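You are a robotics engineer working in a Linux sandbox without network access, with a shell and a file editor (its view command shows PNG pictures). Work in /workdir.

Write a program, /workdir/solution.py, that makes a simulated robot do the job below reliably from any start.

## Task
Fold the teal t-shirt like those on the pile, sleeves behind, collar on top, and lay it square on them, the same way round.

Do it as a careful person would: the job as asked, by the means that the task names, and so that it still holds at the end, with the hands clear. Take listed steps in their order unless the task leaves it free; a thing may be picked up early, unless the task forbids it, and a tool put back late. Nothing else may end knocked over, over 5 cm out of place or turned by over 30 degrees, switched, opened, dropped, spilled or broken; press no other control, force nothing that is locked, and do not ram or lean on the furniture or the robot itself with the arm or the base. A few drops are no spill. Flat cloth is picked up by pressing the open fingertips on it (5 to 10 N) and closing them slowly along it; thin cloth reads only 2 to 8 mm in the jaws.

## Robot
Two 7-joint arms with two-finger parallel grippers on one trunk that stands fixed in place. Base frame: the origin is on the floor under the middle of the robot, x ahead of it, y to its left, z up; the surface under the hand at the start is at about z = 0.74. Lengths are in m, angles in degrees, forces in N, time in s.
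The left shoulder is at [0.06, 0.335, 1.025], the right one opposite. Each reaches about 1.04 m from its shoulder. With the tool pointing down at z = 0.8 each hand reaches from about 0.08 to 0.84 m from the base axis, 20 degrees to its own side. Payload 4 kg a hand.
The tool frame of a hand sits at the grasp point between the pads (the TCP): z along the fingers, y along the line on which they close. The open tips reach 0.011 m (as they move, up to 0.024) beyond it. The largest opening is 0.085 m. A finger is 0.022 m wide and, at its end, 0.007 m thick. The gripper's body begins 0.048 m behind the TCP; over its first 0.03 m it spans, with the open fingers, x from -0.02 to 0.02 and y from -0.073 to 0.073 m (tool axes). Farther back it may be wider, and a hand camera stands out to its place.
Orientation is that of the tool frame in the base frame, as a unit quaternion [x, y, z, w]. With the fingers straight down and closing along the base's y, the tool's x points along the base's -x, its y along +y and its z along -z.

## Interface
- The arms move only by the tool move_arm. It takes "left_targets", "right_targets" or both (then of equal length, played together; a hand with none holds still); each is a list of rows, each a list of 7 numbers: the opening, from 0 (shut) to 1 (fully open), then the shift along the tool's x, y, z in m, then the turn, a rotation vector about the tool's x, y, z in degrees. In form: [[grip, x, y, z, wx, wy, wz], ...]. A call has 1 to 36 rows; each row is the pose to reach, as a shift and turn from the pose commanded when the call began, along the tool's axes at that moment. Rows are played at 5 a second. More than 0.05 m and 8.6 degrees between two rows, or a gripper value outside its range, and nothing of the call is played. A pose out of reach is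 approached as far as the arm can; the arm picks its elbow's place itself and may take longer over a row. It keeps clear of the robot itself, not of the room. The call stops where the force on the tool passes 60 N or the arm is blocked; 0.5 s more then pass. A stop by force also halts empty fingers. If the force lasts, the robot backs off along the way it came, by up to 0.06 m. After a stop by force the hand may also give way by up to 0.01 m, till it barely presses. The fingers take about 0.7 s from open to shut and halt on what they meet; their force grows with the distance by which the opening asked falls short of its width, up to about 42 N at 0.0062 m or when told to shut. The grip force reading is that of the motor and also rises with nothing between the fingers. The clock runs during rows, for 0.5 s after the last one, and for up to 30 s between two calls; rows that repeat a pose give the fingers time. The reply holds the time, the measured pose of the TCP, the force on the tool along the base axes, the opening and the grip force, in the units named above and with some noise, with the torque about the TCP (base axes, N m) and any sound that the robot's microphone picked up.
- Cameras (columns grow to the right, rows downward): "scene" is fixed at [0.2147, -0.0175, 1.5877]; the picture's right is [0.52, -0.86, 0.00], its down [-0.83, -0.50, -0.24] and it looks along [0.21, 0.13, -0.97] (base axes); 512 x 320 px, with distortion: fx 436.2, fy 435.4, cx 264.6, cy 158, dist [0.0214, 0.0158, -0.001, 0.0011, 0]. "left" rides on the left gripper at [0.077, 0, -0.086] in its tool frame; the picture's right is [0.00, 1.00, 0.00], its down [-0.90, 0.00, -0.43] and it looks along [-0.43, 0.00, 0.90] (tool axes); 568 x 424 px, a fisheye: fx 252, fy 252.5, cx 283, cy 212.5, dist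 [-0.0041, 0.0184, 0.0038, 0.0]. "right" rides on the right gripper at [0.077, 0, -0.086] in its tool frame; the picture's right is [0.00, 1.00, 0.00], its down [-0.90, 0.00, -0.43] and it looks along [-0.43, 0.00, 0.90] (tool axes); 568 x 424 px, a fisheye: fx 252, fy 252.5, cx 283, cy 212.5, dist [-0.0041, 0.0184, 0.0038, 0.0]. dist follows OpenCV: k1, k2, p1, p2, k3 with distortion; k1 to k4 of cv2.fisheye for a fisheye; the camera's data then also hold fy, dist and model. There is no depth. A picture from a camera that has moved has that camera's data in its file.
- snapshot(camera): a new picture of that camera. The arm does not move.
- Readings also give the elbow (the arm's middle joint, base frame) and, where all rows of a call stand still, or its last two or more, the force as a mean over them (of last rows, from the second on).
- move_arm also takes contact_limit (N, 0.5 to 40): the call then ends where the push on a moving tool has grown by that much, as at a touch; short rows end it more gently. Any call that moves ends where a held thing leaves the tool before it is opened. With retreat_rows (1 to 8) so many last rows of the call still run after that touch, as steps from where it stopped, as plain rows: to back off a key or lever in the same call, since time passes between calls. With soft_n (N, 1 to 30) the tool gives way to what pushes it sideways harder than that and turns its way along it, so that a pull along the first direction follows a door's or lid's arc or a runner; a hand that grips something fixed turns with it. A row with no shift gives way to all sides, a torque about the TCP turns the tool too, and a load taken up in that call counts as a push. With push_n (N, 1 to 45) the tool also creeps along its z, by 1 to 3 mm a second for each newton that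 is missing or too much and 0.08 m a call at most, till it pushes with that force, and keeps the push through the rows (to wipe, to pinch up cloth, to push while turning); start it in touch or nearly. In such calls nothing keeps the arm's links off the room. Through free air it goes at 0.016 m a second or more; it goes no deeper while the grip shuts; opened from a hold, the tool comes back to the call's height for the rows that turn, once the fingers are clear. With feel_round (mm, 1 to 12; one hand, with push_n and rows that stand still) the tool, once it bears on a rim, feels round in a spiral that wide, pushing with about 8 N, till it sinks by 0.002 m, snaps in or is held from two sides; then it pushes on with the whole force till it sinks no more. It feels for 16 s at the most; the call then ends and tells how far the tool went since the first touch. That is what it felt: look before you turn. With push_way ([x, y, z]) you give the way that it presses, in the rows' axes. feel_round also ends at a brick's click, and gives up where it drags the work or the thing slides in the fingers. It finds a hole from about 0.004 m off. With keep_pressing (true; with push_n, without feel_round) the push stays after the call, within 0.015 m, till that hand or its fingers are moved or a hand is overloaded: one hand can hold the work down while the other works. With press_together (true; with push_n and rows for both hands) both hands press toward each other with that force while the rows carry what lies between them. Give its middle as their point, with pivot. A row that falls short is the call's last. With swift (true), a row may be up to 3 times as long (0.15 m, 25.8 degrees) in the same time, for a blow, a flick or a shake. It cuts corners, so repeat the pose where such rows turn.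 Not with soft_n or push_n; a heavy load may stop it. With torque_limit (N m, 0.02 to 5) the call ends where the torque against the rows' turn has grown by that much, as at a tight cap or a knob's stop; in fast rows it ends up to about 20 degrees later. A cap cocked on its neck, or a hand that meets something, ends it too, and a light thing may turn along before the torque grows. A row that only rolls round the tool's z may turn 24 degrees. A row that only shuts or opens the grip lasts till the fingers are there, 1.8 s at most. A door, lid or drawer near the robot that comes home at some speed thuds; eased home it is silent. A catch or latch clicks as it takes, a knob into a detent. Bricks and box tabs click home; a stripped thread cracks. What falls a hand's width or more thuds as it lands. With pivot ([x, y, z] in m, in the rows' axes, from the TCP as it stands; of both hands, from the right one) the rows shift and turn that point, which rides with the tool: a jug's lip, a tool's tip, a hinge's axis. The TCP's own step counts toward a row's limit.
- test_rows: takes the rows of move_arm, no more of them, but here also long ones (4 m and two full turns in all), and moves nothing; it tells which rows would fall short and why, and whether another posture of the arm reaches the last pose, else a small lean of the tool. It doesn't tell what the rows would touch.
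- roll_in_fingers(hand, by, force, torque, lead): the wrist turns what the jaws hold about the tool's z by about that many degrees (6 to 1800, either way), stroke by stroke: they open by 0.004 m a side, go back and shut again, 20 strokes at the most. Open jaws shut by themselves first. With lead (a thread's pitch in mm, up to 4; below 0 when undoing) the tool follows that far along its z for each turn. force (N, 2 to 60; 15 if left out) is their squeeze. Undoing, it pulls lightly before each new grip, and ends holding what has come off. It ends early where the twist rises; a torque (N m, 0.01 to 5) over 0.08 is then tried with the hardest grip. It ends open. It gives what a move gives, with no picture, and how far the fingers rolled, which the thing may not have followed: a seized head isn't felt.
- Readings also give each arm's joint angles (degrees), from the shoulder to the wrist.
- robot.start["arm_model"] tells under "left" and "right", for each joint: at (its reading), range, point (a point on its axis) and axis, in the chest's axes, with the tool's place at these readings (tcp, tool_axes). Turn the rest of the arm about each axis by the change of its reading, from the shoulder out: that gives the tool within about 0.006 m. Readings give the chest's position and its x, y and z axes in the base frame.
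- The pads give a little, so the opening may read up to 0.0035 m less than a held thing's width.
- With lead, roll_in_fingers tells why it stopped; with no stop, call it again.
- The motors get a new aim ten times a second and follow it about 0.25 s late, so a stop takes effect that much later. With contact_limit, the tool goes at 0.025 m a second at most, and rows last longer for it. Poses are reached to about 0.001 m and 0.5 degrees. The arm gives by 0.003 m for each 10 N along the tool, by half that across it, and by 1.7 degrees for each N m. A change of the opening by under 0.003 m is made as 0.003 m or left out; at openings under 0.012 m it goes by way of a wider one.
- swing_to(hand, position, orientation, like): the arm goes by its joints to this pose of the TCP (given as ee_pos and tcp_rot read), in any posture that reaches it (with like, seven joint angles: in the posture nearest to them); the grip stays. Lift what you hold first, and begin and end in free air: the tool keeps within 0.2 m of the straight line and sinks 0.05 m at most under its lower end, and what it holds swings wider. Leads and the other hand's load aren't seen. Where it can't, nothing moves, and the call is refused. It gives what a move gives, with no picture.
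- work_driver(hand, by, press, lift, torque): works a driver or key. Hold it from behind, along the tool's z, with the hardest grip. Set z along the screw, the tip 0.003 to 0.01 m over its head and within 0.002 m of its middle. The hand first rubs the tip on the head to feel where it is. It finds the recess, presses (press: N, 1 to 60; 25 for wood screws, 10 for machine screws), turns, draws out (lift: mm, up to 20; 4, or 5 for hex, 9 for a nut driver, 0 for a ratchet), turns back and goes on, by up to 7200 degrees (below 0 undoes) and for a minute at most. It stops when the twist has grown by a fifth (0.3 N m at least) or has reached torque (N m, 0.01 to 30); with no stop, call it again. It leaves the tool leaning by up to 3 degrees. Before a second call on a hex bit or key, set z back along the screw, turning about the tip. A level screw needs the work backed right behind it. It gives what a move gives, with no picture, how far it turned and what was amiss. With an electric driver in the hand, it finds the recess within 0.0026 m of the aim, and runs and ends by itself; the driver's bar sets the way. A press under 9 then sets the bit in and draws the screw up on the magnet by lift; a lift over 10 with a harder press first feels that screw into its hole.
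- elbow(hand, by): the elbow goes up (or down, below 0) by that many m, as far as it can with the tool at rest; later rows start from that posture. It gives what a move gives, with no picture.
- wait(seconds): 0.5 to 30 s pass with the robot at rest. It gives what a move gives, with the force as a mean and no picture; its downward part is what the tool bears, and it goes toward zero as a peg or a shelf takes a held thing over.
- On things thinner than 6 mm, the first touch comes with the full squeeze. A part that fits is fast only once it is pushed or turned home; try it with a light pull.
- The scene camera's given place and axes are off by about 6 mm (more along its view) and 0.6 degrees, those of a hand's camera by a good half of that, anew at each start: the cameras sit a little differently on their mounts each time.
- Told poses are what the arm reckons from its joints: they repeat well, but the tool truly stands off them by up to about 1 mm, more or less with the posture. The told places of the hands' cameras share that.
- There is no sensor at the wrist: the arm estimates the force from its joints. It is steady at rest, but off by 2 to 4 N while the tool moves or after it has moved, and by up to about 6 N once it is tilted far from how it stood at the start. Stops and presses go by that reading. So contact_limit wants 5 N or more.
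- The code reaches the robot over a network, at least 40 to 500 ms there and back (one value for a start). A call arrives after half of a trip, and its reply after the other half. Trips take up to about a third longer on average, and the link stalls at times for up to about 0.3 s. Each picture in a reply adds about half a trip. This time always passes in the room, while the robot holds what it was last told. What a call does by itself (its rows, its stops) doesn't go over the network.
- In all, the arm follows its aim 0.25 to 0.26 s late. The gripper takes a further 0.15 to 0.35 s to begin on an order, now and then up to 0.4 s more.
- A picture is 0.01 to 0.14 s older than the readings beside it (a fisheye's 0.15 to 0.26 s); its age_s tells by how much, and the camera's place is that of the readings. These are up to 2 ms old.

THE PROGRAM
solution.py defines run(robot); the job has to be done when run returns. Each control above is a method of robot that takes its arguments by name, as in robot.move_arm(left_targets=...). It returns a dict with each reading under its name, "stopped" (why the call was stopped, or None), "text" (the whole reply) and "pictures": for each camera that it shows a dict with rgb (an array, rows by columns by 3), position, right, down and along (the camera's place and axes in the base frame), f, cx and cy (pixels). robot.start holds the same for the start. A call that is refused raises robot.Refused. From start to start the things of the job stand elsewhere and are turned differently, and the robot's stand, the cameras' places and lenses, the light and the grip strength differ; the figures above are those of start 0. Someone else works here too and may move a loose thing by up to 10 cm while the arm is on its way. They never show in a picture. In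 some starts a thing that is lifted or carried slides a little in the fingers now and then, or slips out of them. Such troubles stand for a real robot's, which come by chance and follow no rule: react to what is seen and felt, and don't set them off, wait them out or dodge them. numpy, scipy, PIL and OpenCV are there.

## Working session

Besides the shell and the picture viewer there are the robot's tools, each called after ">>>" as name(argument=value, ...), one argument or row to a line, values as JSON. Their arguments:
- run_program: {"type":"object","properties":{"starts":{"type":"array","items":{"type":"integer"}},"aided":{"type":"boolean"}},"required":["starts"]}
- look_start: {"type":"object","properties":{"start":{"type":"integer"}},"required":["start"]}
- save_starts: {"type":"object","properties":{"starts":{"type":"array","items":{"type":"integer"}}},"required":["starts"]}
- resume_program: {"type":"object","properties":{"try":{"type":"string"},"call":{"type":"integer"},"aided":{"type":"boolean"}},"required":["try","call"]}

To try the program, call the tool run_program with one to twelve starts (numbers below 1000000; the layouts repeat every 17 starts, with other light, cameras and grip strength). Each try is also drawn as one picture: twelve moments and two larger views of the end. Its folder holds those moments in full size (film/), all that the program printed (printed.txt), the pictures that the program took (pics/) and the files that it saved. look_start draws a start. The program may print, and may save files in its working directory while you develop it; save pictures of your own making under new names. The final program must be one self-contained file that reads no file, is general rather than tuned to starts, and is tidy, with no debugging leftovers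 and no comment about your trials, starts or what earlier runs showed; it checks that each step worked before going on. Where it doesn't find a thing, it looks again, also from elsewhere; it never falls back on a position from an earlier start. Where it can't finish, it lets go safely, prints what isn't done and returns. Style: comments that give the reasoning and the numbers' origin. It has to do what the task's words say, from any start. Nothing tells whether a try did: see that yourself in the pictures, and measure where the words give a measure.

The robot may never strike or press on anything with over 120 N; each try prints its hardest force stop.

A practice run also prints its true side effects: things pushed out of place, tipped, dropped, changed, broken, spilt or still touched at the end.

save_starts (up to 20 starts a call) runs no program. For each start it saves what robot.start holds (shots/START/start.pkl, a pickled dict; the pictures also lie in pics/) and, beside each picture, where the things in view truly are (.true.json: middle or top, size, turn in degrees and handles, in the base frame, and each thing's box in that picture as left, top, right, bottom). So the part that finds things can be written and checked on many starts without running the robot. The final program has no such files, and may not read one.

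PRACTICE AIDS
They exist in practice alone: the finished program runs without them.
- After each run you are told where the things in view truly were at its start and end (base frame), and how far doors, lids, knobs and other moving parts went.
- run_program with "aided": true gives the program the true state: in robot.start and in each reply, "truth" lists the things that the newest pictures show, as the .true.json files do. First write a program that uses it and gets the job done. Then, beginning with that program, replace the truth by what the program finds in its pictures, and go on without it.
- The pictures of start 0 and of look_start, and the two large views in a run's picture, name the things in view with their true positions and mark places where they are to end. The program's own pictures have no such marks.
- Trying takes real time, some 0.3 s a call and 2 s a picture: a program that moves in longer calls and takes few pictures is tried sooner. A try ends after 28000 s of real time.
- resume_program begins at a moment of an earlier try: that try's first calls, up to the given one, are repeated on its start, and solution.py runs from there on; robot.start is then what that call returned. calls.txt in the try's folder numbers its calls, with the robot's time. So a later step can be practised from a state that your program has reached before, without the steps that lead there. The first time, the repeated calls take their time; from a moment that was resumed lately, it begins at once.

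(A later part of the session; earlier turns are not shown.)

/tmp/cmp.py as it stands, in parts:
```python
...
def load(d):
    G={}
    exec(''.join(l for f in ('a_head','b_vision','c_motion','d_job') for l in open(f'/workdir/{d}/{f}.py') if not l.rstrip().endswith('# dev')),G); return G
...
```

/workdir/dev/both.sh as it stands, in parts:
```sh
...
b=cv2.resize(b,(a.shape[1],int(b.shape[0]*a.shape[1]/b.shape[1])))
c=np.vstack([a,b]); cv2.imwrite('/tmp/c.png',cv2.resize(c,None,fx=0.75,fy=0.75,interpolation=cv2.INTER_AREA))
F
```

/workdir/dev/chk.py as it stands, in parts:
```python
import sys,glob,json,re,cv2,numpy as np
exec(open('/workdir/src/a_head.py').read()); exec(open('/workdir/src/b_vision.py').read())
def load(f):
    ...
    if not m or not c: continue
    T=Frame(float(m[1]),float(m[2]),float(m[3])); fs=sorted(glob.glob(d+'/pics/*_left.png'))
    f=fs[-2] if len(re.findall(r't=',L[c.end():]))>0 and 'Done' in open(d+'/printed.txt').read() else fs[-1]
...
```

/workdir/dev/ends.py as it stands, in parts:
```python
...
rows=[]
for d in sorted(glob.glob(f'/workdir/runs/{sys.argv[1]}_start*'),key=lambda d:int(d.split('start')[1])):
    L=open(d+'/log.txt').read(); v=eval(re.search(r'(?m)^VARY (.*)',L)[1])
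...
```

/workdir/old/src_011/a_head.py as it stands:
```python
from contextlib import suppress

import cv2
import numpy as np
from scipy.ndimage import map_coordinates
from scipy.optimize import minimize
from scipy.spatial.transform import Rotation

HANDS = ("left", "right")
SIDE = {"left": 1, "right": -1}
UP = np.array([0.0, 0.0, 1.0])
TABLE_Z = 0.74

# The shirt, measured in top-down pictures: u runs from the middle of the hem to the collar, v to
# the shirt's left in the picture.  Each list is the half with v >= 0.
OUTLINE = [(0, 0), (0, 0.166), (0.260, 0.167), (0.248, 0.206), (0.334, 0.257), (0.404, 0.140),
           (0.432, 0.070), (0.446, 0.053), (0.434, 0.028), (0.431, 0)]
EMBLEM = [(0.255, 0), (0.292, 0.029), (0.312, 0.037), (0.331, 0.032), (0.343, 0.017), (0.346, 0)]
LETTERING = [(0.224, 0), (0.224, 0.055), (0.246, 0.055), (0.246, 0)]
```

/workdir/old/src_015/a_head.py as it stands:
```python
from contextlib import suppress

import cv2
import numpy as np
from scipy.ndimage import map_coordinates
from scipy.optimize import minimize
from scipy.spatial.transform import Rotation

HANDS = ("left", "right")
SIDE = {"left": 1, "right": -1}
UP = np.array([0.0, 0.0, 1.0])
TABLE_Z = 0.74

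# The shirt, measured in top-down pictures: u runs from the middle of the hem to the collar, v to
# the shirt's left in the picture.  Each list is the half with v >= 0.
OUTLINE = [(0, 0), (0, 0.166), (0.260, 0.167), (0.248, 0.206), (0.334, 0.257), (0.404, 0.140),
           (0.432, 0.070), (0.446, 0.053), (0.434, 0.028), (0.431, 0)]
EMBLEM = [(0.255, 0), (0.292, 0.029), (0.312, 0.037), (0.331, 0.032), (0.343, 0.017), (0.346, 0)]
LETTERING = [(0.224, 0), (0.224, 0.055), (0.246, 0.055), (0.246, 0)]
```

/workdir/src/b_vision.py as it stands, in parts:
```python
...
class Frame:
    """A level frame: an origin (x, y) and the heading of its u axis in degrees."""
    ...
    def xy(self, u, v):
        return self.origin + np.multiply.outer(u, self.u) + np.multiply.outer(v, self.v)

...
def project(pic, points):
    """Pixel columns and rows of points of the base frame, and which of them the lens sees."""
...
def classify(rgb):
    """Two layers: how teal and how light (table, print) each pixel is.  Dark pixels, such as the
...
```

```bash
cd /workdir && cat > dev/judge.py <<'F'
"""last left picture, top-down in the true pile's frame; red: the pile's true box, blue: 25 mm around it"""
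import sys,glob,json,cv2,numpy as np
exec(open('/workdir/src/a_head.py').read()); exec(open('/workdir/src/b_vision.py').read())
P={0:(.411,-.357,-62),1:(.495,-.373,-105),2:(.401,-.438,-80),3:(.429,-.441,-93),4:(.436,-.436,-78),5:(.423,-.408,-114),6:(.475,-.461,-71),7:(.413,-.462,-102),8:(.439,-.426,-88),9:(.361,-.436,-75),10:(.507,-.373,-88),11:(.427,-.363,-116),12:(.417,-.383,-122),13:(.457,-.33,-59),14:(.449,-.392,-59),15:(.444,-.349,-91),16:(.389,-.361,-92)}
ims=[];sc=[]
for d in sorted(glob.glob(f'/workdir/runs/{sys.argv[1]}_start*'),key=lambda d:int(d.split('start')[1])):
    k=int(d.split('start')[1]); x,y,yaw=P[k%17]; F=Frame(x,y,yaw+90)
    f=sorted(glob.glob(d+'/pics/*_left.png'))[-1]; p=json.load(open(f[:-4]+'.json')); bgr=cv2.imread(f)
    p['rgb']=np.ascontiguousarray(bgr[...,::-1]); p['class']=classify(p['rgb'])
    u,v=np.meshgrid(np.arange(0.16,-0.16,-0.001),np.arange(0.14,-0.14,-0.001),indexing='ij')
    pts=np.float32(np.dstack([F.xy(u,v),np.full(u.shape,0.797)])); c,r,_=project(p,pts)
    im=cv2.remap(bgr,np.float32(c),np.float32(r),cv2.INTER_CUBIC)
    teal=cv2.remap(p['class'],np.float32(c),np.float32(r),cv2.INTER_LINEAR)[...,0]>0.5
    n,l,st,_=cv2.connectedComponentsWithStats(np.uint8(teal)); m=l==1+np.argmax(st[1:,4])
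    e=1000*np.array([u[m].max(),-u[m].min(),v[m].max(),-v[m].min()])
    print(k,'edges beyond the pile (far near left right)',np.round(e-[114.5,114.5,94.5,94.5]).astype(int),'size',round(e[0]+e[1]),round(e[2]+e[3]))
    for g,col in ((0,(0,0,255)),(25,(255,100,0))): cv2.rectangle(im,(int(140-94.5-g),int(160-114.5-g)),(int(140+94.5+g),int(160+114.5+g)),col,1)
    cv2.putText(im,str(k),(3,14),0,0.5,(0,0,255)); ims.append(im)
    s=json.load(open(d+'/pics/000_scene.json')); S=cv2.imread(sorted(glob.glob(d+'/film/*.png'))[-1]); z=S.shape[1]/512
    c,r,_=project(s,np.float32([[x,y,0.79]])); sc.append(cv2.resize(cv2.getRectSubPix(S,(int(190*z),int(190*z)),(float(c[0]*z),float(r[0]*z))),(187,187)))
while len(ims)%12: ims.append(ims[0]*0); sc.append(sc[0]*0)
a=np.vstack([np.hstack(ims[i:i+4]) for i in range(0,12,4)]); b=np.vstack([np.hstack(sc[i:i+6]) for i in (0,6)])[:,:a.shape[1]]
cv2.imwrite('/tmp/c.png',np.vstack([a,b]))
F
python3 dev/judge.py 020
```

```text
153 edges beyond the pile (far near left right) [  9 -17 -13   1] size 221 177
154 edges beyond the pile (far near left right) [-5 -3 -9 -3] size 221 177
155 edges beyond the pile (far near left right) [  3 -10  -8  -2] size 222 179
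156 edges beyond the pile (far near left right) [  4 -16  -8  -2] size 217 179
157 edges beyond the pile (far near left right) [-7 -1 -1 -9] size 221 179
158 edges beyond the pile (far near left right) [  5 -11  -2  -5] size 223 182
159 edges beyond the pile (far near left right) [  3  -5  11 -16] size 227 184
160 edges beyond the pile (far near left right) [-2 -9 -5 -6] size 218 178
161 edges beyond the pile (far near left right) [ -3  -4   0 -12] size 222 177
162 edges beyond the pile (far near left right) [ 3 -8  0 -5] size 224 184
163 edges beyond the pile (far near left right) [  2  -3   0 -16] size 228 173
164 edges beyond the pile (far near left right) [  2 -16  -8 -12] size 215 169
```

View /tmp/c.png

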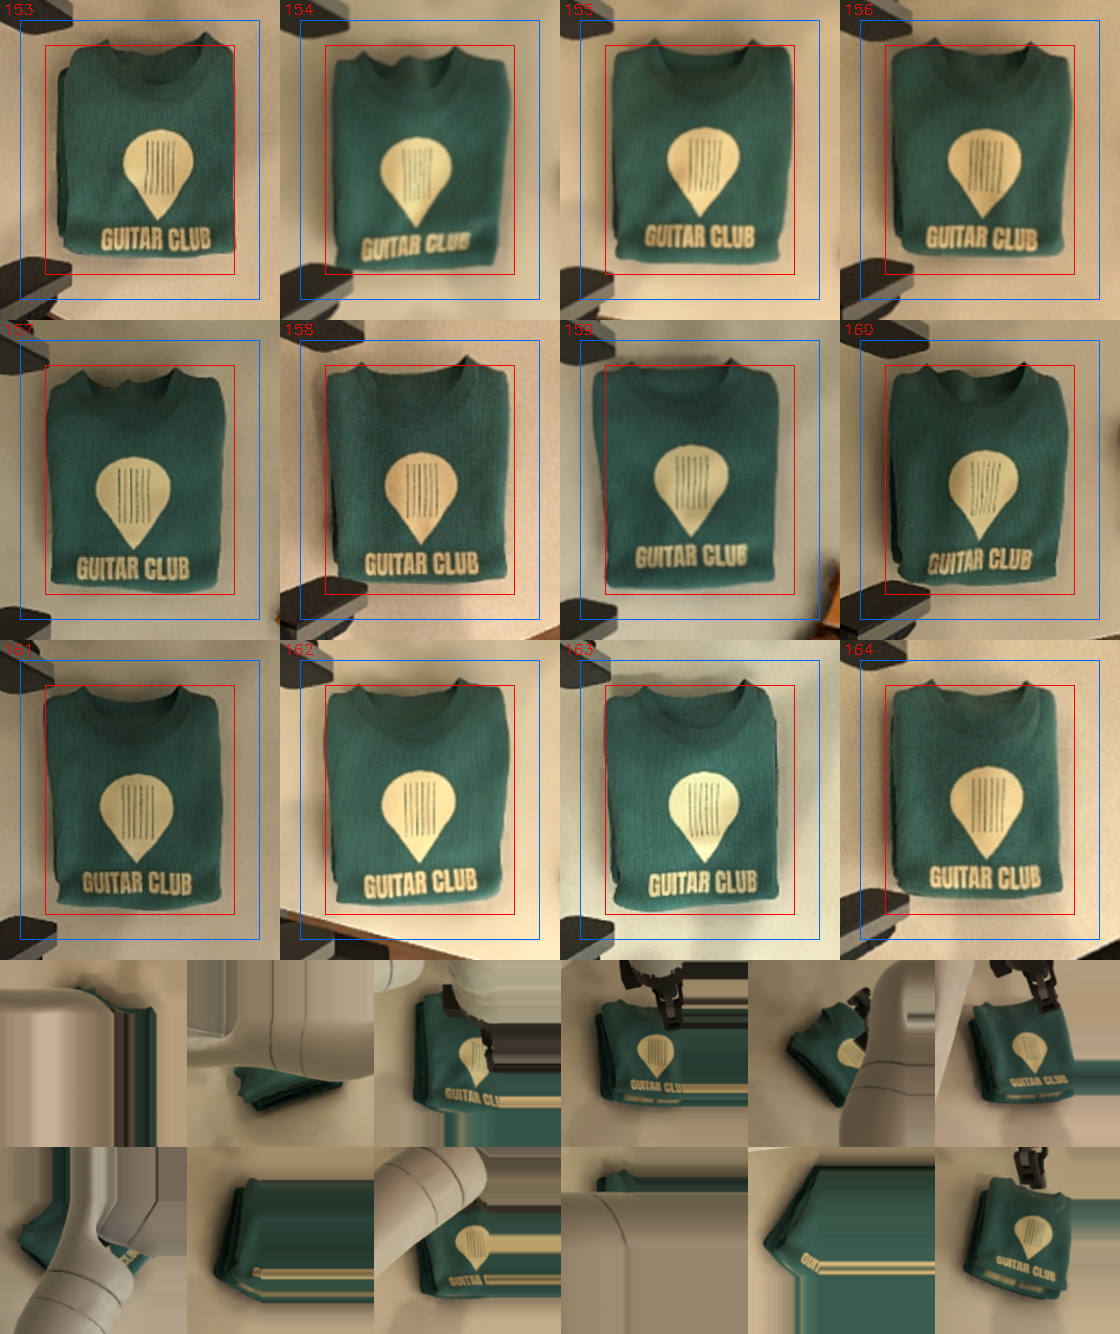

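```bash
cd /workdir && sed -e "s#f=sorted(glob.glob(d+'/pics/\*_left.png'))\[-1\]#f=sorted(glob.glob(d+'/pics/*_right.png'))[3]#; s/0.797/0.772/" -e "s#np.vstack(\[a,b\])#a[:640]#" dev/judge.py > dev/judge_pile.py && python3 dev/judge_pile.py 020
```

```text
153 edges beyond the pile (far near left right) [ 1 -5 -1 -4] size 225 184
154 edges beyond the pile (far near left right) [-9 -2 -5 -5] size 218 179
155 edges beyond the pile (far near left right) [-8 -1 -8  0] size 220 181
156 edges beyond the pile (far near left right) [ -3 -11  -5  -5] size 215 179
157 edges beyond the pile (far near left right) [-6 -3  0 -8] size 220 181
158 edges beyond the pile (far near left right) [-10  -2  -5  -3] size 217 181
159 edges beyond the pile (far near left right) [-13   4  -1  -7] size 220 181
160 edges beyond the pile (far near left right) [-8 -7 -7 -4] size 214 178
161 edges beyond the pile (far near left right) [-10   2  -5  -3] size 221 181
162 edges beyond the pile (far near left right) [-7 -4 -2 -7] size 218 180
163 edges beyond the pile (far near left right) [ -7  -6   0 -10] size 216 179
164 edges beyond the pile (far near left right) [-2 -5 -2 -5] size 222 182
```

View /tmp/c.png

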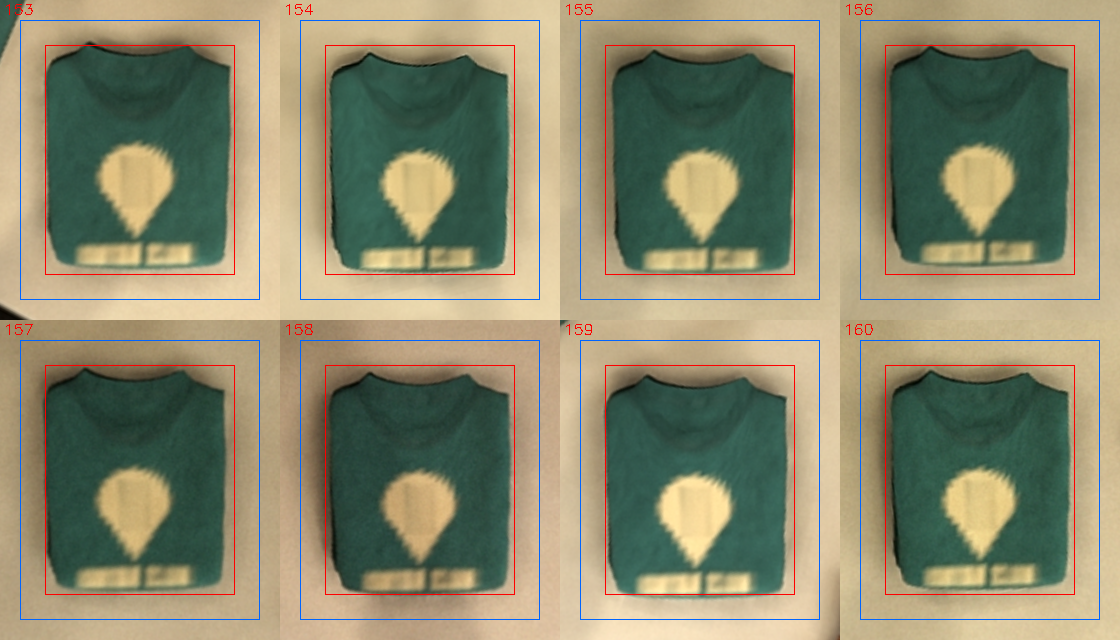

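```bash
cd /workdir && sed -n '362,560p' solution.py; grep -n -i "trial\|start [0-9]\|earlier run\|batch\|debug\|todo" solution.py
```

```text
# ---------------------------------------------------------------------------------- the job

# The shirts on the pile, measured like the open one: 0.176 wide, and folded across 0.222 from
# the hem, so that their middle is 0.332 from it.
HALF_WIDTH, PILE_FOLD, MIDDLE = 0.088, 0.222, 0.332
ROUNDING = 0.008             # the pile's edges are rounded: its outline lies this far under its top
EMPTY = 0.0015               # shut jaws read 0 when empty, and 2 mm or more on cloth

# A side fold is pinched a finger's width inside the hem and the shoulder seam (u, v), and 2 to
# 3 mm inside the pile's half width, because the folds spread a little while the shirt hangs.
FOLD_ENDS = ((0.02, 0.086), (0.407, 0.085))
# The fold line's way (inward, up), for the first and the second side.  It rises until the 0.17 m
# long sleeve hangs free, dips till the cuff touches, and returns at 45 degrees, which pays the
# flap out flat under the body.  The second goes up on an arc round the first fold, so that its
# sleeve is lifted over the first one rather than dragged across it.
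LIFTS = (((0.21, 0.20), (0.20, 0.155), (0.135, 0.13)),
         ((0.05, 0.115), (0.11, 0.16), (0.19, 0.172), (0.18, 0.15), (0.135, 0.125)))
HEM_SHARE = 0.68             # the flap is only 0.08 wide at the hem, so that end goes less far

CROSS_FOLD = 0.215           # 7 mm before the pile's fold: the turn of the layers takes that up
# The side flaps reach in to about 0.025 from the centre line.  Hands 0.058 from it grip the
# middle of each flap; leaning out by 10 degrees they keep the left camera off the right gripper.
GRIP_SPAN, PINCH_LEAN = 0.058, 10
CARRY_LEAN = 29              # about 20 degrees more turn the hanging flaps inward (see holding)
HANGING = 0.238              # the fold over the pile's top: the longer half is 0.231 from it
# The fold's way onto the pile (u from the pile's middle, height over its top).  The hanging ends
# touch at the far edge first.  Coming down at 40 degrees keeps the halves taut and drags nothing.
# It ends 0.03 short of the near edge, which is the length of the loop in the jaws.
LAYING = ((0.141, 0.208), (0.046, 0.128), (-0.044, 0.048), (-0.080, 0.017))
# Letting go there (u, up, opening): the fingers comb that loop out toward the near edge, rising
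# as they go so as not to draw the top half along.
RELEASE = ((0, 0, 0.3), (-0.012, 0.010, 0.35), (-0.03, 0.02, 0.35), (-0.03, 0.06, 0.35))

TABLE_MIDDLE = (0.49, 0.03)  # the middle of what both hands reach
# Wrists in the middle of their last joint's range, which puts the cameras on the far side.
POSTURE = {"left": [4, 21, -25, 68, 10, 89, -26], "right": [12, 25, -25, 63, 12, 91, -34]}
# Turning and leaning the left hand swings its elbow out toward the wall: begin with it inboard.
ELBOW_IN = [26, 22, 14, 95, -19, 61, 80]


class Job:
    def __init__(self, robot):
        self.arms = Arms(robot, robot.start)
        self.shirt = self.view = None                    # the shirt's frame, and the last view of it
        self.pile = self.pile_top = None                 # the top shirt's frame, as if unfolded
        self.tucked = []                                 # the sides (1 left, -1 right) done
        self.lean = dict.fromkeys(HANDS, CARRY_LEAN)     # the least that each hand may lean now
        self.alarm = None                                # where a close look last placed the shirt

    # ------------------------------------------------------------------------------ finding

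    @staticmethod
    def lookout(hand, over):
        """From 0.47 m up, a camera sees the whole shirt past its own fingers."""
        return (np.array([over[0] + 0.02, over[1] + 0.15 * SIDE[hand], TABLE_Z + 0.36]),
                pointing_down(180, (4, 0)), 1.0)

    def look_at_shirt(self, tucked):
        """The pattern of the shirt with these sides tucked in, and a view at its height."""
        return (Pattern(*(HALF_WIDTH if side in tucked else 1.0 for side in (1, -1))),
                TopView(self.arms.pictures(), TABLE_Z + 0.003 + 0.0025 * len(tucked)))

    def find_shirt(self, tucked):
        """Finds the shirt, from other places if need be.  Half of its border has to be seen, and
        over three quarters of that must be right (a fit of 0.55), or it is no flat shirt."""
        avoid = None if self.pile is None else covered(self.pile, (0.2, 0.46), (-0.11, 0.11))
        for shift in ((0, 0), (0.08, 0.05), (0.03, -0.12), (-0.08, 0)):
            self.arms.rise(TABLE_Z + 0.12)
            self.arms.through({hand: self.lookout(hand, np.add(TABLE_MIDDLE, shift)) for hand in HANDS})
            pattern, view = self.look_at_shirt(tucked)
            frame = pattern.find(view, self.shirt, 0.25, 45, avoid)
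            fit, seen = pattern.score(view, frame)
            if fit > 0.55 and seen > 0.5:
                self.shirt, self.view = frame, view
                return
        raise Trouble("the shirt cannot be made out, or lies crumpled")

    def shirt_is_still_there(self):
        """A last look, from just above the cloth.  At so flat an angle a ripple shifts the edges
        by a centimetre or two, so an alarm that merely repeats after a look from above is void."""
        pattern, view = self.look_at_shirt(self.tucked)
        frame = pattern.find(view, self.shirt, 0.12, 20)
        still = frame.gap(self.shirt) < 0.018 or (self.alarm and frame.gap(self.alarm) < 0.018)
        self.alarm = None if still else frame
        return still

    def find_pile(self):
        """Finds the pile from afar, feels how high it is, and places it from straight above."""
        arms = self.arms
        pattern = Pattern(HALF_WIDTH, HALF_WIDTH, PILE_FOLD)
        avoid = covered(self.shirt, (0.1, 0.45), (-0.15, 0.15))
        for y in (TABLE_MIDDLE[1], -0.2, -0.4, TABLE_MIDDLE[1]):
            tip, rot, _ = self.lookout("right", (TABLE_MIDDLE[0], y))
            arms.through({"right": (tip, rot, 1.0)})
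            view = TopView([arms.picture("right")], TABLE_Z + 0.035)         # about two shirts high
            rough = pattern.find(view, avoid=avoid)
            if pattern.score(view, rough)[0] < 0.45:
                continue
            # Shut finger tips come down slowly from above any likely pile, to a light touch.
            arms.through({"right": (rough.at(MIDDLE, 0.0, TABLE_Z + 0.14), rot, 0.0)})
            arms.through({"right": (rough.at(MIDDLE, 0.0, TABLE_Z + 0.005), rot, 0.0)}, contact_limit=6)
            touch = arms.measured("right")[0]
            top = touch[2]
            # 0.03 m back, the camera is nearly over the pile and the fingers are clear of it.
            above = np.append(rough.xy(MIDDLE, 0.0) - (0.03, 0.0), top + 0.26)
            arms.through({"right": (touch + 0.04 * UP, rot, 0.0)}, {"right": (above, rot, 1.0)})
            view = TopView([arms.picture("right")], top - ROUNDING)
            frame = pattern.find(view, rough)
            # The touch must have met the pile, not the table beside it.
            if top > TABLE_Z + 0.012 and pattern.score(view, frame)[0] > 0.6:
                self.pile, self.pile_top = frame, top
                return
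        raise Trouble("the pile cannot be made out")

    # ------------------------------------------------------------------------------ holding

    def pinch(self, grips, z, opening, push, least):
        """Pinches up a loop of the cloth at height z, at each hand's (place, rotation).  False,
        with nothing held, if the shirt has been moved or less than least comes into the jaws."""
        arms = self.arms

        def above(hands, height):
            # The height is that of the leaning fingers' lowest corner: 0.011 m is half their width,
            # and 0.05 m the outside of a fully open finger.
            return {hand: (np.append(xy, z + height + 0.011 * abs(rot.apply([1, 0, 0])[2])
                                     + opening * 0.05 * abs(rot.apply([0, 1, 0])[2])), rot, opening)
                    for hand, (xy, rot) in grips.items() if hand in hands}

        arms.through(above(HANDS, 0.08), above(HANDS, 0.035), above(HANDS, 0.035))
        if not self.shirt_is_still_there():
            return False
        empty = HANDS
        for force in (push, 10):                         # 10 N is the most that is meant for cloth
            arms.through(above(empty, 0.003))
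            # Four rows for the push to build up, then closing in steps gathers all the layers.
            closing = [opening] * 4 + list(np.linspace(opening, 0.17, 5)[1:]) + [0.0] * 3
            rows = {hand: [(*arms.pose[hand][:2], g) for g in closing] for hand in empty}
            arms.play(rows, push_n=force)
            empty = [hand for hand in HANDS if arms.width(hand) < least]
            if not empty:
                return True
            arms.through(above(empty, 0.02), above(empty, 0.02), step=0.01)
        self.let_go()
        return False

    def carry(self, *stops, **pace):
        """Moves with the cloth.  False if a hand has lost it."""
        try:
            self.arms.through(*stops, **pace)
        except Trouble:
            if min(map(self.arms.width, HANDS)) > EMPTY:
                raise
        return min(map(self.arms.width, HANDS)) > EMPTY

    def let_go(self):
        """Opens just wide enough to free the loop, so that the fingers don't spread the fold."""
        self.arms.through(*(self.arms.shifted(up * UP, 0.35) for up in (0.0, 0.06)), step=0.02)

    def put_down(self):
        """Lowers the cloth where it hangs, to the table or onto what lies there, and lets go."""
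        drop = min(self.arms.pose[hand][0][2] for hand in HANDS) - (TABLE_Z + 0.012)
        self.arms.through(self.arms.shifted(-max(drop, 0.0) * UP), contact_limit=8)
        self.let_go()

    # ------------------------------------------------------------------------------ the sides

    @staticmethod
    def fold_ways(shirt, side, lift, drag, ripple):
        """The ways of a fold line's hem end and shoulder end, from the pinch to the release.  The
        line is laid down further out by drag, and pinched further in at the hem by ripple."""
        (u0, v0), (u1, v1) = FOLD_ENDS
        # (outward, up) of the hem end and of the shoulder end.  They leave the table steeply, and
        # land 0.01 m outward, which draws the body smooth.
        steps = [((-ripple, 0), (0, 0)), ((-ripple - 0.01, 0.03), (-0.01, 0.03))]
        steps += [((drag - HEM_SHARE * inward, HEM_SHARE * up), (drag - inward, up))
                  for inward, up in lift]
        steps += [((drag + out, up),) * 2 for out, up in ((-0.03, 0.037), (0.01, 0.012))]
        hem_way, shoulder_way = [], []
        for hem, shoulder in steps:
            # In the air each hand pulls 4 mm to keep the line straight; a slanting line is shorter.
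            taut = 0.004 - np.sum(np.subtract(hem, shoulder) ** 2) / (4 * (u1 - u0)) if hem[1] else 0.0
            hem_way.append(shirt.at(u0 - taut, side * (v0 + hem[0]), TABLE_Z + hem[1]))
            shoulder_way.append(shirt.at(u1 + taut, side * (v1 + shoulder[0]), TABLE_Z + shoulder[1]))
        return hem_way, shoulder_way

    def plan_tuck(self, shirt, side, lift, drag=0.0, ripple=0.0):
        """Both ways of sharing out the fold line's ends, as (cost, stops), the better first.  The
        cost is in degrees of lean; a centimetre out of reach counts as 30 of them."""
        ways = self.fold_ways(shirt, side, lift, drag, ripple)
        # A hand leans only along the line, so that both fingers touch, and only for its reach.
        leans = np.arange(-20, 46, 2)
        rots = pointing_down(shirt.yaw + 180, np.outer(leans, shirt.u))
        plans = []
        for near, far in (HANDS, HANDS[::-1]):
            stops, cost = [{} for _ in ways[0]], 0.0
            for hand, way in zip((near, far), ways):
                prices = abs(leans) + 3000 * np.max([strain(hand, tip, rots) for tip in way], axis=0)
                cost += prices.min()
                for stop, tip in zip(stops, way):
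```

>>> run_program(
  starts=[165,166,167,168,169,1008,2016,3031,4047,5012,6021,7010],
)

```text
start 165: the program ran to its end; ended at 131 s after 53 calls; force stops 0; side effects: none; picture: runs/021_start165/film.png
truly, at the start (base frame, m): teal t-shirt middle [0.496, -0.026, 0.742], its own corners (two of the hem, then the upper outer ends) [[0.256, 0.128, 0.742], [0.274, -0.204, 0.742], [0.624, -0.272, 0.743], [0.597, 0.232, 0.743]], the middle of its top edge [0.699, -0.015, 0.742], 100% lying open; folded teal t-shirt middle [0.417, -0.383, 0.771], turned -122.0 degrees; folded teal t-shirt middle [0.425, -0.381, 0.75], turned -125.0 degrees
truly, at the end (base frame, m): teal t-shirt middle [0.409, -0.375, 0.797], its own corners (two of the hem, then the upper outer ends) [[0.481, -0.399, 0.799], [0.464, -0.429, 0.796], [0.462, -0.39, 0.788], [0.423, -0.453, 0.804]], the middle of its top edge [0.507, -0.437, 0.783], 27% lying open; folded teal t-shirt middle [0.417, -0.383, 0.771], turned -122.0 degrees; folded teal t-shirt middle [0.425, -0.381, 0.75], turned -125.0 degrees; duster middle [0.36, -0.709, 0.761], its own corners [[0.443, -0.645, 0.746], [0.435, -0.734, 0.741], [0.361, -0.795, 0.741], [0.356, -0.646, 0.768]], 24% lying open
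Done: the shirt lies folded on the pile.

start 166: the program ran to its end; ended at 132 s after 53 calls; force stops 0; side effects: none; picture: runs/021_start166/film.png
truly, at the start (base frame, m): teal t-shirt middle [0.531, 0.103, 0.742], its own corners (two of the hem, then the upper outer ends) [[0.281, 0.24, 0.742], [0.322, -0.091, 0.742], [0.676, -0.133, 0.743], [0.613, 0.367, 0.743]], the middle of its top edge [0.732, 0.128, 0.742], 100% lying open; folded teal t-shirt middle [0.457, -0.33, 0.771], turned -59.0 degrees; folded teal t-shirt middle [0.463, -0.325, 0.75], turned -62.0 degrees
truly, at the end (base frame, m): teal t-shirt middle [0.455, -0.323, 0.797], its own corners (two of the hem, then the upper outer ends) [[0.513, -0.246, 0.788], [0.537, -0.306, 0.794], [0.463, -0.243, 0.805], [0.509, -0.31, 0.798]], the middle of its top edge [0.546, -0.261, 0.783], 26% lying open; folded teal t-shirt middle [0.457, -0.33, 0.771], turned -59.0 degrees; folded teal t-shirt middle [0.463, -0.325, 0.75], turned -62.0 degrees; duster middle [0.41, -0.659, 0.761], its own corners [[0.494, -0.595, 0.746], [0.486, -0.684, 0.741], [0.411, -0.745, 0.741], [0.406, -0.596, 0.768]], 24% lying open
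Done: the shirt lies folded on the pile.

start 167: the program ran to its end; ended at 129 s after 53 calls; force stops 0; side effects: none; picture: runs/021_start167/film.png
truly, at the start (base frame, m): teal t-shirt middle [0.5, 0.013, 0.742], its own corners (two of the hem, then the upper outer ends) [[0.277, 0.191, 0.742], [0.26, -0.142, 0.742], [0.602, -0.245, 0.743], [0.627, 0.259, 0.743]], the middle of its top edge [0.703, 0.002, 0.742], 100% lying open; folded teal t-shirt middle [0.449, -0.392, 0.771], turned -59.0 degrees; folded teal t-shirt middle [0.454, -0.387, 0.75], turned -62.0 degrees
truly, at the end (base frame, m): teal t-shirt middle [0.446, -0.39, 0.797], its own corners (two of the hem, then the upper outer ends) [[0.514, -0.308, 0.786], [0.53, -0.361, 0.797], [0.445, -0.314, 0.806], [0.504, -0.381, 0.803]], the middle of its top edge [0.54, -0.335, 0.783], 25% lying open; folded teal t-shirt middle [0.449, -0.392, 0.771], turned -59.0 degrees; folded teal t-shirt middle [0.454, -0.387, 0.75], turned -62.0 degrees; duster middle [0.36, -0.709, 0.761], its own corners [[0.443, -0.645, 0.746], [0.435, -0.734, 0.741], [0.361, -0.795, 0.741], [0.356, -0.646, 0.768]], 24% lying open
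Done: the shirt lies folded on the pile.

start 168: the program ran to its end; ended at 125 s after 53 calls; force stops 0; side effects: none; picture: runs/021_start168/film.png
truly, at the start (base frame, m): teal t-shirt middle [0.523, -0.046, 0.742], its own corners (two of the hem, then the upper outer ends) [[0.275, 0.094, 0.742], [0.311, -0.237, 0.742], [0.665, -0.284, 0.743], [0.609, 0.217, 0.743]], the middle of its top edge [0.725, -0.024, 0.742], 100% lying open; folded teal t-shirt middle [0.444, -0.349, 0.771], turned -91.0 degrees; folded teal t-shirt middle [0.454, -0.347, 0.75], turned -93.0 degrees
truly, at the end (base frame, m): teal t-shirt middle [0.446, -0.347, 0.797], its own corners (two of the hem, then the upper outer ends) [[0.548, -0.309, 0.792], [0.542, -0.354, 0.787], [0.486, -0.348, 0.792], [0.483, -0.401, 0.801]], the middle of its top edge [0.551, -0.351, 0.783], 25% lying open; folded teal t-shirt middle [0.444, -0.349, 0.771], turned -91.0 degrees; folded teal t-shirt middle [0.454, -0.347, 0.75], turned -93.0 degrees; duster middle [0.36, -0.709, 0.761], its own corners [[0.444, -0.645, 0.746], [0.436, -0.734, 0.741], [0.361, -0.795, 0.741], [0.356, -0.646, 0.768]], 24% lying open
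Done: the shirt lies folded on the pile.

start 169: the program ran to its end; ended at 126 s after 53 calls; force stops 0; side effects: none; picture: runs/021_start169/film.png
truly, at the start (base frame, m): teal t-shirt middle [0.504, 0.066, 0.742], its own corners (two of the hem, then the upper outer ends) [[0.269, 0.228, 0.742], [0.276, -0.105, 0.742], [0.624, -0.183, 0.743], [0.613, 0.321, 0.743]], the middle of its top edge [0.707, 0.071, 0.742], 100% lying open; folded teal t-shirt middle [0.389, -0.361, 0.771], turned -92.0 degrees; folded teal t-shirt middle [0.399, -0.361, 0.75], turned -95.0 degrees
truly, at the end (base frame, m): teal t-shirt middle [0.384, -0.361, 0.798], its own corners (two of the hem, then the upper outer ends) [[0.489, -0.332, 0.786], [0.47, -0.372, 0.788], [0.429, -0.296, 0.807], [0.421, -0.354, 0.799]], the middle of its top edge [0.496, -0.369, 0.783], 25% lying open; folded teal t-shirt middle [0.389, -0.361, 0.771], turned -92.0 degrees; folded teal t-shirt middle [0.399, -0.361, 0.75], turned -95.0 degrees; duster middle [0.36, -0.709, 0.761], its own corners [[0.444, -0.645, 0.746], [0.436, -0.734, 0.741], [0.361, -0.795, 0.741], [0.356, -0.646, 0.768]], 24% lying open
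Done: the shirt lies folded on the pile.

start 1008: the program ran to its end; ended at 128 s after 53 calls; force stops 0; side effects: none; picture: runs/021_start1008/film.png
truly, at the start (base frame, m): teal t-shirt middle [0.476, 0.061, 0.742], its own corners (two of the hem, then the upper outer ends) [[0.22, 0.187, 0.742], [0.275, -0.141, 0.742], [0.629, -0.169, 0.742], [0.548, 0.329, 0.743]], the middle of its top edge [0.676, 0.094, 0.742], 100% lying open; folded teal t-shirt middle [0.423, -0.408, 0.771], turned -114.0 degrees; folded teal t-shirt middle [0.432, -0.403, 0.75], turned -116.0 degrees
truly, at the end (base frame, m): teal t-shirt middle [0.417, -0.402, 0.796], its own corners (two of the hem, then the upper outer ends) [[0.499, -0.429, 0.792], [0.485, -0.451, 0.797], [0.465, -0.412, 0.793], [0.431, -0.476, 0.807]], the middle of its top edge [0.522, -0.44, 0.784], 26% lying open; folded teal t-shirt middle [0.423, -0.408, 0.771], turned -114.0 degrees; folded teal t-shirt middle [0.432, -0.403, 0.75], turned -116.0 degrees; duster middle [0.36, -0.709, 0.761], its own corners [[0.443, -0.645, 0.746], [0.435, -0.734, 0.741], [0.361, -0.795, 0.741], [0.356, -0.646, 0.768]], 24% lying open
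Done: the shirt lies folded on the pile.

start 2016: the program ran to its end; ended at 141 s after 53 calls; force stops 0; side effects: none; picture: runs/021_start2016/film.png
truly, at the start (base frame, m): teal t-shirt middle [0.468, 0.082, 0.742], its own corners (two of the hem, then the upper outer ends) [[0.22, 0.223, 0.742], [0.255, -0.108, 0.742], [0.609, -0.157, 0.743], [0.556, 0.345, 0.743]], the middle of its top edge [0.67, 0.103, 0.742], 100% lying open; folded teal t-shirt middle [0.507, -0.373, 0.771], turned -88.0 degrees; folded teal t-shirt middle [0.518, -0.367, 0.75], turned -90.0 degrees
truly, at the end (base frame, m): teal t-shirt middle [0.507, -0.371, 0.797], its own corners (two of the hem, then the upper outer ends) [[0.591, -0.348, 0.792], [0.606, -0.385, 0.786], [0.558, -0.367, 0.795], [0.555, -0.433, 0.802]], the middle of its top edge [0.615, -0.364, 0.783], 25% lying open; folded teal t-shirt middle [0.507, -0.373, 0.771], turned -88.0 degrees; folded teal t-shirt middle [0.518, -0.367, 0.75], turned -90.0 degrees; duster middle [0.36, -0.659, 0.761], its own corners [[0.444, -0.595, 0.746], [0.436, -0.684, 0.741], [0.361, -0.745, 0.741], [0.356, -0.596, 0.768]], 24% lying open
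Done: the shirt lies folded on the pile.

start 3031: the program ran to its end; ended at 144 s after 53 calls; force stops 0; side effects: none; picture: runs/021_start3031/film.png
truly, at the start (base frame, m): teal t-shirt middle [0.476, 0.061, 0.742], its own corners (two of the hem, then the upper outer ends) [[0.22, 0.187, 0.742], [0.275, -0.141, 0.742], [0.629, -0.169, 0.742], [0.548, 0.329, 0.743]], the middle of its top edge [0.676, 0.094, 0.742], 100% lying open; folded teal t-shirt middle [0.423, -0.408, 0.771], turned -114.0 degrees; folded teal t-shirt middle [0.432, -0.403, 0.75], turned -116.0 degrees
truly, at the end (base frame, m): teal t-shirt middle [0.418, -0.405, 0.797], its own corners (two of the hem, then the upper outer ends) [[0.5, -0.431, 0.79], [0.492, -0.459, 0.79], [0.453, -0.409, 0.791], [0.427, -0.477, 0.8]], the middle of its top edge [0.519, -0.449, 0.783], 26% lying open; folded teal t-shirt middle [0.423, -0.407, 0.771], turned -114.0 degrees; folded teal t-shirt middle [0.432, -0.403, 0.75], turned -116.0 degrees; duster middle [0.36, -0.709, 0.761], its own corners [[0.443, -0.645, 0.746], [0.435, -0.734, 0.741], [0.361, -0.795, 0.741], [0.356, -0.646, 0.768]], 24% lying open
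Done: the shirt lies folded on the pile.

start 4047: the program ran to its end; ended at 142 s after 53 calls; force stops 0; side effects: none; picture: runs/021_start4047/film.png
truly, at the start (base frame, m): teal t-shirt middle [0.524, 0.147, 0.742], its own corners (two of the hem, then the upper outer ends) [[0.289, 0.309, 0.742], [0.296, -0.024, 0.742], [0.644, -0.103, 0.743], [0.634, 0.402, 0.743]], the middle of its top edge [0.727, 0.151, 0.742], 100% lying open; folded teal t-shirt middle [0.495, -0.373, 0.771], turned -105.0 degrees; folded teal t-shirt middle [0.504, -0.373, 0.75], turned -107.0 degrees
truly, at the end (base frame, m): teal t-shirt middle [0.499, -0.371, 0.795], its own corners (two of the hem, then the upper outer ends) [[0.587, -0.379, 0.797], [0.593, -0.422, 0.787], [0.547, -0.37, 0.795], [0.524, -0.441, 0.802]], the middle of its top edge [0.603, -0.395, 0.784], 25% lying open; folded teal t-shirt middle [0.495, -0.373, 0.771], turned -105.0 degrees; folded teal t-shirt middle [0.504, -0.373, 0.75], turned -107.0 degrees; duster middle [0.36, -0.609, 0.761], its own corners [[0.443, -0.545, 0.746], [0.435, -0.634, 0.741], [0.361, -0.695, 0.741], [0.356, -0.546, 0.768]], 24% lying open
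Done: the shirt lies folded on the pile.

start 5012: the program ran to its end; ended at 137 s after 53 calls; force stops 0; side effects: none; picture: runs/021_start5012/film.png
truly, at the start (base frame, m): teal t-shirt middle [0.5, 0.013, 0.742], its own corners (two of the hem, then the upper outer ends) [[0.277, 0.191, 0.742], [0.26, -0.142, 0.742], [0.602, -0.245, 0.743], [0.627, 0.259, 0.743]], the middle of its top edge [0.703, 0.002, 0.742], 100% lying open; folded teal t-shirt middle [0.449, -0.392, 0.771], turned -59.0 degrees; folded teal t-shirt middle [0.454, -0.387, 0.75], turned -62.0 degrees
truly, at the end (base frame, m): teal t-shirt middle [0.453, -0.394, 0.796], its own corners (two of the hem, then the upper outer ends) [[0.532, -0.321, 0.792], [0.531, -0.367, 0.794], [0.49, -0.321, 0.805], [0.511, -0.395, 0.797]], the middle of its top edge [0.544, -0.337, 0.788], 27% lying open; folded teal t-shirt middle [0.449, -0.392, 0.771], turned -59.0 degrees; folded teal t-shirt middle [0.454, -0.387, 0.75], turned -62.0 degrees; duster middle [0.36, -0.709, 0.761], its own corners [[0.443, -0.645, 0.746], [0.435, -0.734, 0.741], [0.361, -0.795, 0.741], [0.356, -0.646, 0.768]], 24% lying open
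Done: the shirt lies folded on the pile.

start 6021: the program ran to its end; ended at 131 s after 61 calls; force stops 0; side effects: none; picture: runs/021_start6021/film.png
truly, at the start (base frame, m): teal t-shirt middle [0.499, 0.023, 0.742], its own corners (two of the hem, then the upper outer ends) [[0.282, 0.208, 0.742], [0.255, -0.124, 0.742], [0.593, -0.238, 0.743], [0.632, 0.264, 0.742]], the middle of its top edge [0.701, 0.006, 0.742], 100% lying open; folded teal t-shirt middle [0.429, -0.441, 0.771], turned -93.0 degrees; folded teal t-shirt middle [0.439, -0.441, 0.75], turned -95.0 degrees
truly, at the end (base frame, m): teal t-shirt middle [0.425, -0.435, 0.799], its own corners (two of the hem, then the upper outer ends) [[0.528, -0.421, 0.787], [0.488, -0.457, 0.798], [0.479, -0.375, 0.803], [0.476, -0.456, 0.805]], the middle of its top edge [0.531, -0.442, 0.783], 25% lying open; folded teal t-shirt middle [0.429, -0.441, 0.771], turned -93.0 degrees; folded teal t-shirt middle [0.439, -0.441, 0.75], turned -95.0 degrees; duster middle [0.36, -0.709, 0.761], its own corners [[0.444, -0.645, 0.746], [0.436, -0.734, 0.741], [0.361, -0.795, 0.741], [0.356, -0.646, 0.768]], 24% lying open
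Done: the shirt lies folded on the pile.

start 7010: the program ran to its end; ended at 115 s after 56 calls; force stops 0; side effects: none; picture: runs/021_start7010/film.png
truly, at the start (base frame, m): teal t-shirt middle [0.504, -0.009, 0.742], its own corners (two of the hem, then the upper outer ends) [[0.278, 0.165, 0.742], [0.267, -0.167, 0.742], [0.61, -0.265, 0.743], [0.627, 0.239, 0.743]], the middle of its top edge [0.707, -0.016, 0.742], 100% lying open; folded teal t-shirt middle [0.475, -0.461, 0.771], turned -71.0 degrees; folded teal t-shirt middle [0.483, -0.451, 0.75], turned -73.0 degrees
truly, at the end (base frame, m): teal t-shirt middle [0.5, -0.014, 0.748], its own corners (two of the hem, then the upper outer ends) [[0.287, 0.022, 0.742], [0.288, -0.052, 0.742], [0.611, 0.038, 0.742], [0.595, -0.078, 0.745]], the middle of its top edge [0.685, -0.016, 0.742], 47% lying open; folded teal t-shirt middle [0.483, -0.451, 0.75], turned -73.0 degrees
Not done: the controller broke the call off; the robot may have moved
```

```bash
cd /workdir && cat runs/021_start7010/printed.txt; tail -22 runs/021_start7010/calls.txt | tr '\n' ';'; echo; ls runs/021_start7010 runs/021_start7010/film; ls runs/021_start7010/pics/*.png | xargs -n1 basename | tr '\n' ' '; echo; cat runs/021_start6021/calls.txt | tr '\n' ';'; python3 dev/judge.py 021; grep -rl "broke the call" runs/*/printed.txt runs/*/log.txt
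```

```text
Not done: the controller broke the call off; the robot may have moved
34 67.7 s move_arm;35 67.8 s snapshot;36 67.9 s snapshot;37 68.8 s move_arm;38 77.4 s move_arm;39 81.0 s move_arm;40 83.1 s move_arm;41 85.3 s move_arm;42 86.1 s move_arm;43 88.2 s move_arm;44 88.3 s snapshot;45 88.4 s snapshot;46 94.5 s swing_to;47 97.5 s move_arm;48 99.0 s move_arm;49 99.1 s snapshot;50 99.2 s snapshot;51 100.1 s move_arm;52 111.0 s wait;53 111.8 s move_arm;54 113.8 s move_arm;55 114.9 s move_arm;
runs/021_start7010:
calls.txt
film
film.png
pics
printed.txt
solution.py

runs/021_start7010/film:
00_0s.png
01_10s.png
02_25s.png
03_32s.png
04_46s.png
05_52s.png
06_65s.png
07_77s.png
08_88s.png
09_95s.png
10_110s.png
11_115s.png
000_left.png 000_right.png 000_scene.png 006_left.png 007_right.png 009_right.png 015_right.png 018_left.png 019_right.png 031_left.png 032_right.png 035_left.png 036_right.png 040_left.png 041_right.png 044_left.png 045_right.png 056_left.png 057_right.png 062_left.png 063_right.png 
1 9.3 s swing_to;2 18.8 s swing_to;3 19.5 s move_arm;4 19.6 s snapshot;5 19.7 s snapshot;6 20.8 s move_arm;7 20.9 s snapshot;8 23.7 s move_arm;9 28.6 s move_arm;10 30.4 s move_arm;11 30.4 s snapshot;12 30.6 s test_rows;13 34.6 s move_arm;14 34.7 s snapshot;15 34.8 s snapshot;16 36.5 s move_arm;17 44.4 s move_arm;18 49.1 s move_arm;19 51.3 s move_arm;20 53.6 s move_arm;21 54.3 s move_arm;22 57.3 s move_arm;23 57.4 s snapshot;24 57.5 s snapshot;25 57.7 s test_rows;26 61.2 s move_arm;27 61.3 s snapshot;28 61.4 s snapshot;29 62.5 s move_arm;30 65.4 s move_arm;31 65.4 s snapshot;32 65.5 s snapshot;33 65.8 s test_rows;34 69.3 s move_arm;35 69.3 s snapshot;36 69.4 s snapshot;37 70.3 s move_arm;38 79.1 s move_arm;39 82.6 s move_arm;40 85.0 s move_arm;41 87.2 s move_arm;42 87.9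 s move_arm;43 91.0 s move_arm;44 91.0 s snapshot;45 91.1 s snapshot;46 98.3 s swing_to;47 101.2 s move_arm;48 103.5 s move_arm;49 103.6 s snapshot;50 103.7 s snapshot;51 104.7 s move_arm;52 113.9 s move_arm;53 114.8 s move_arm;54 117.4 s move_arm;55 121.2 s move_arm;56 121.2 s snapshot;57 121.3 s snapshot;58 125.8 s move_arm;59 129.0 s move_arm;60 130.6 s move_arm;61 130.6 s snapshot;165 edges beyond the pile (far near left right) [-3  0 -6 -6] size 226 177
166 edges beyond the pile (far near left right) [  3 -12   5 -10] size 220 184
167 edges beyond the pile (far near left right) [  2 -12   2  -8] size 219 183
168 edges beyond the pile (far near left right) [ 10 -18  -2  -5] size 221 182
169 edges beyond the pile (far near left right) [-2 -7 -9 -5] size 220 175
1008 edges beyond the pile (far near left right) [-3 -2 -5 -2] size 224 182
2016 edges beyond the pile (far near left right) [  3 -12  -8  -8] size 220 173
3031 edges beyond the pile (far near left right) [-3 -4 -5 -6] size 222 178
4047 edges beyond the pile (far near left right) [  2 -11  -4 -10] size 220 175
5012 edges beyond the pile (far near left right) [  7 -11 -13  12] size 225 188
6021 edges beyond the pile (far near left right) [ -2   2   2 -15] size 229 176
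runs/021_start7010/printed.txtTraceback (most recent call last):
  File "/workdir/dev/judge.py", line 14, in <module>
    n,l,st,_=cv2.connectedComponentsWithStats(np.uint8(teal)); m=l==1+np.argmax(st[1:,4])
                                                                      ~~~~~~~~~^^^^^^^^^^
    return _wrapfunc(a, 'argmax', axis=axis, out=out, **kwds)
    return bound(*args, **kwds)
ValueError: attempt to get argmax of an empty sequence
```

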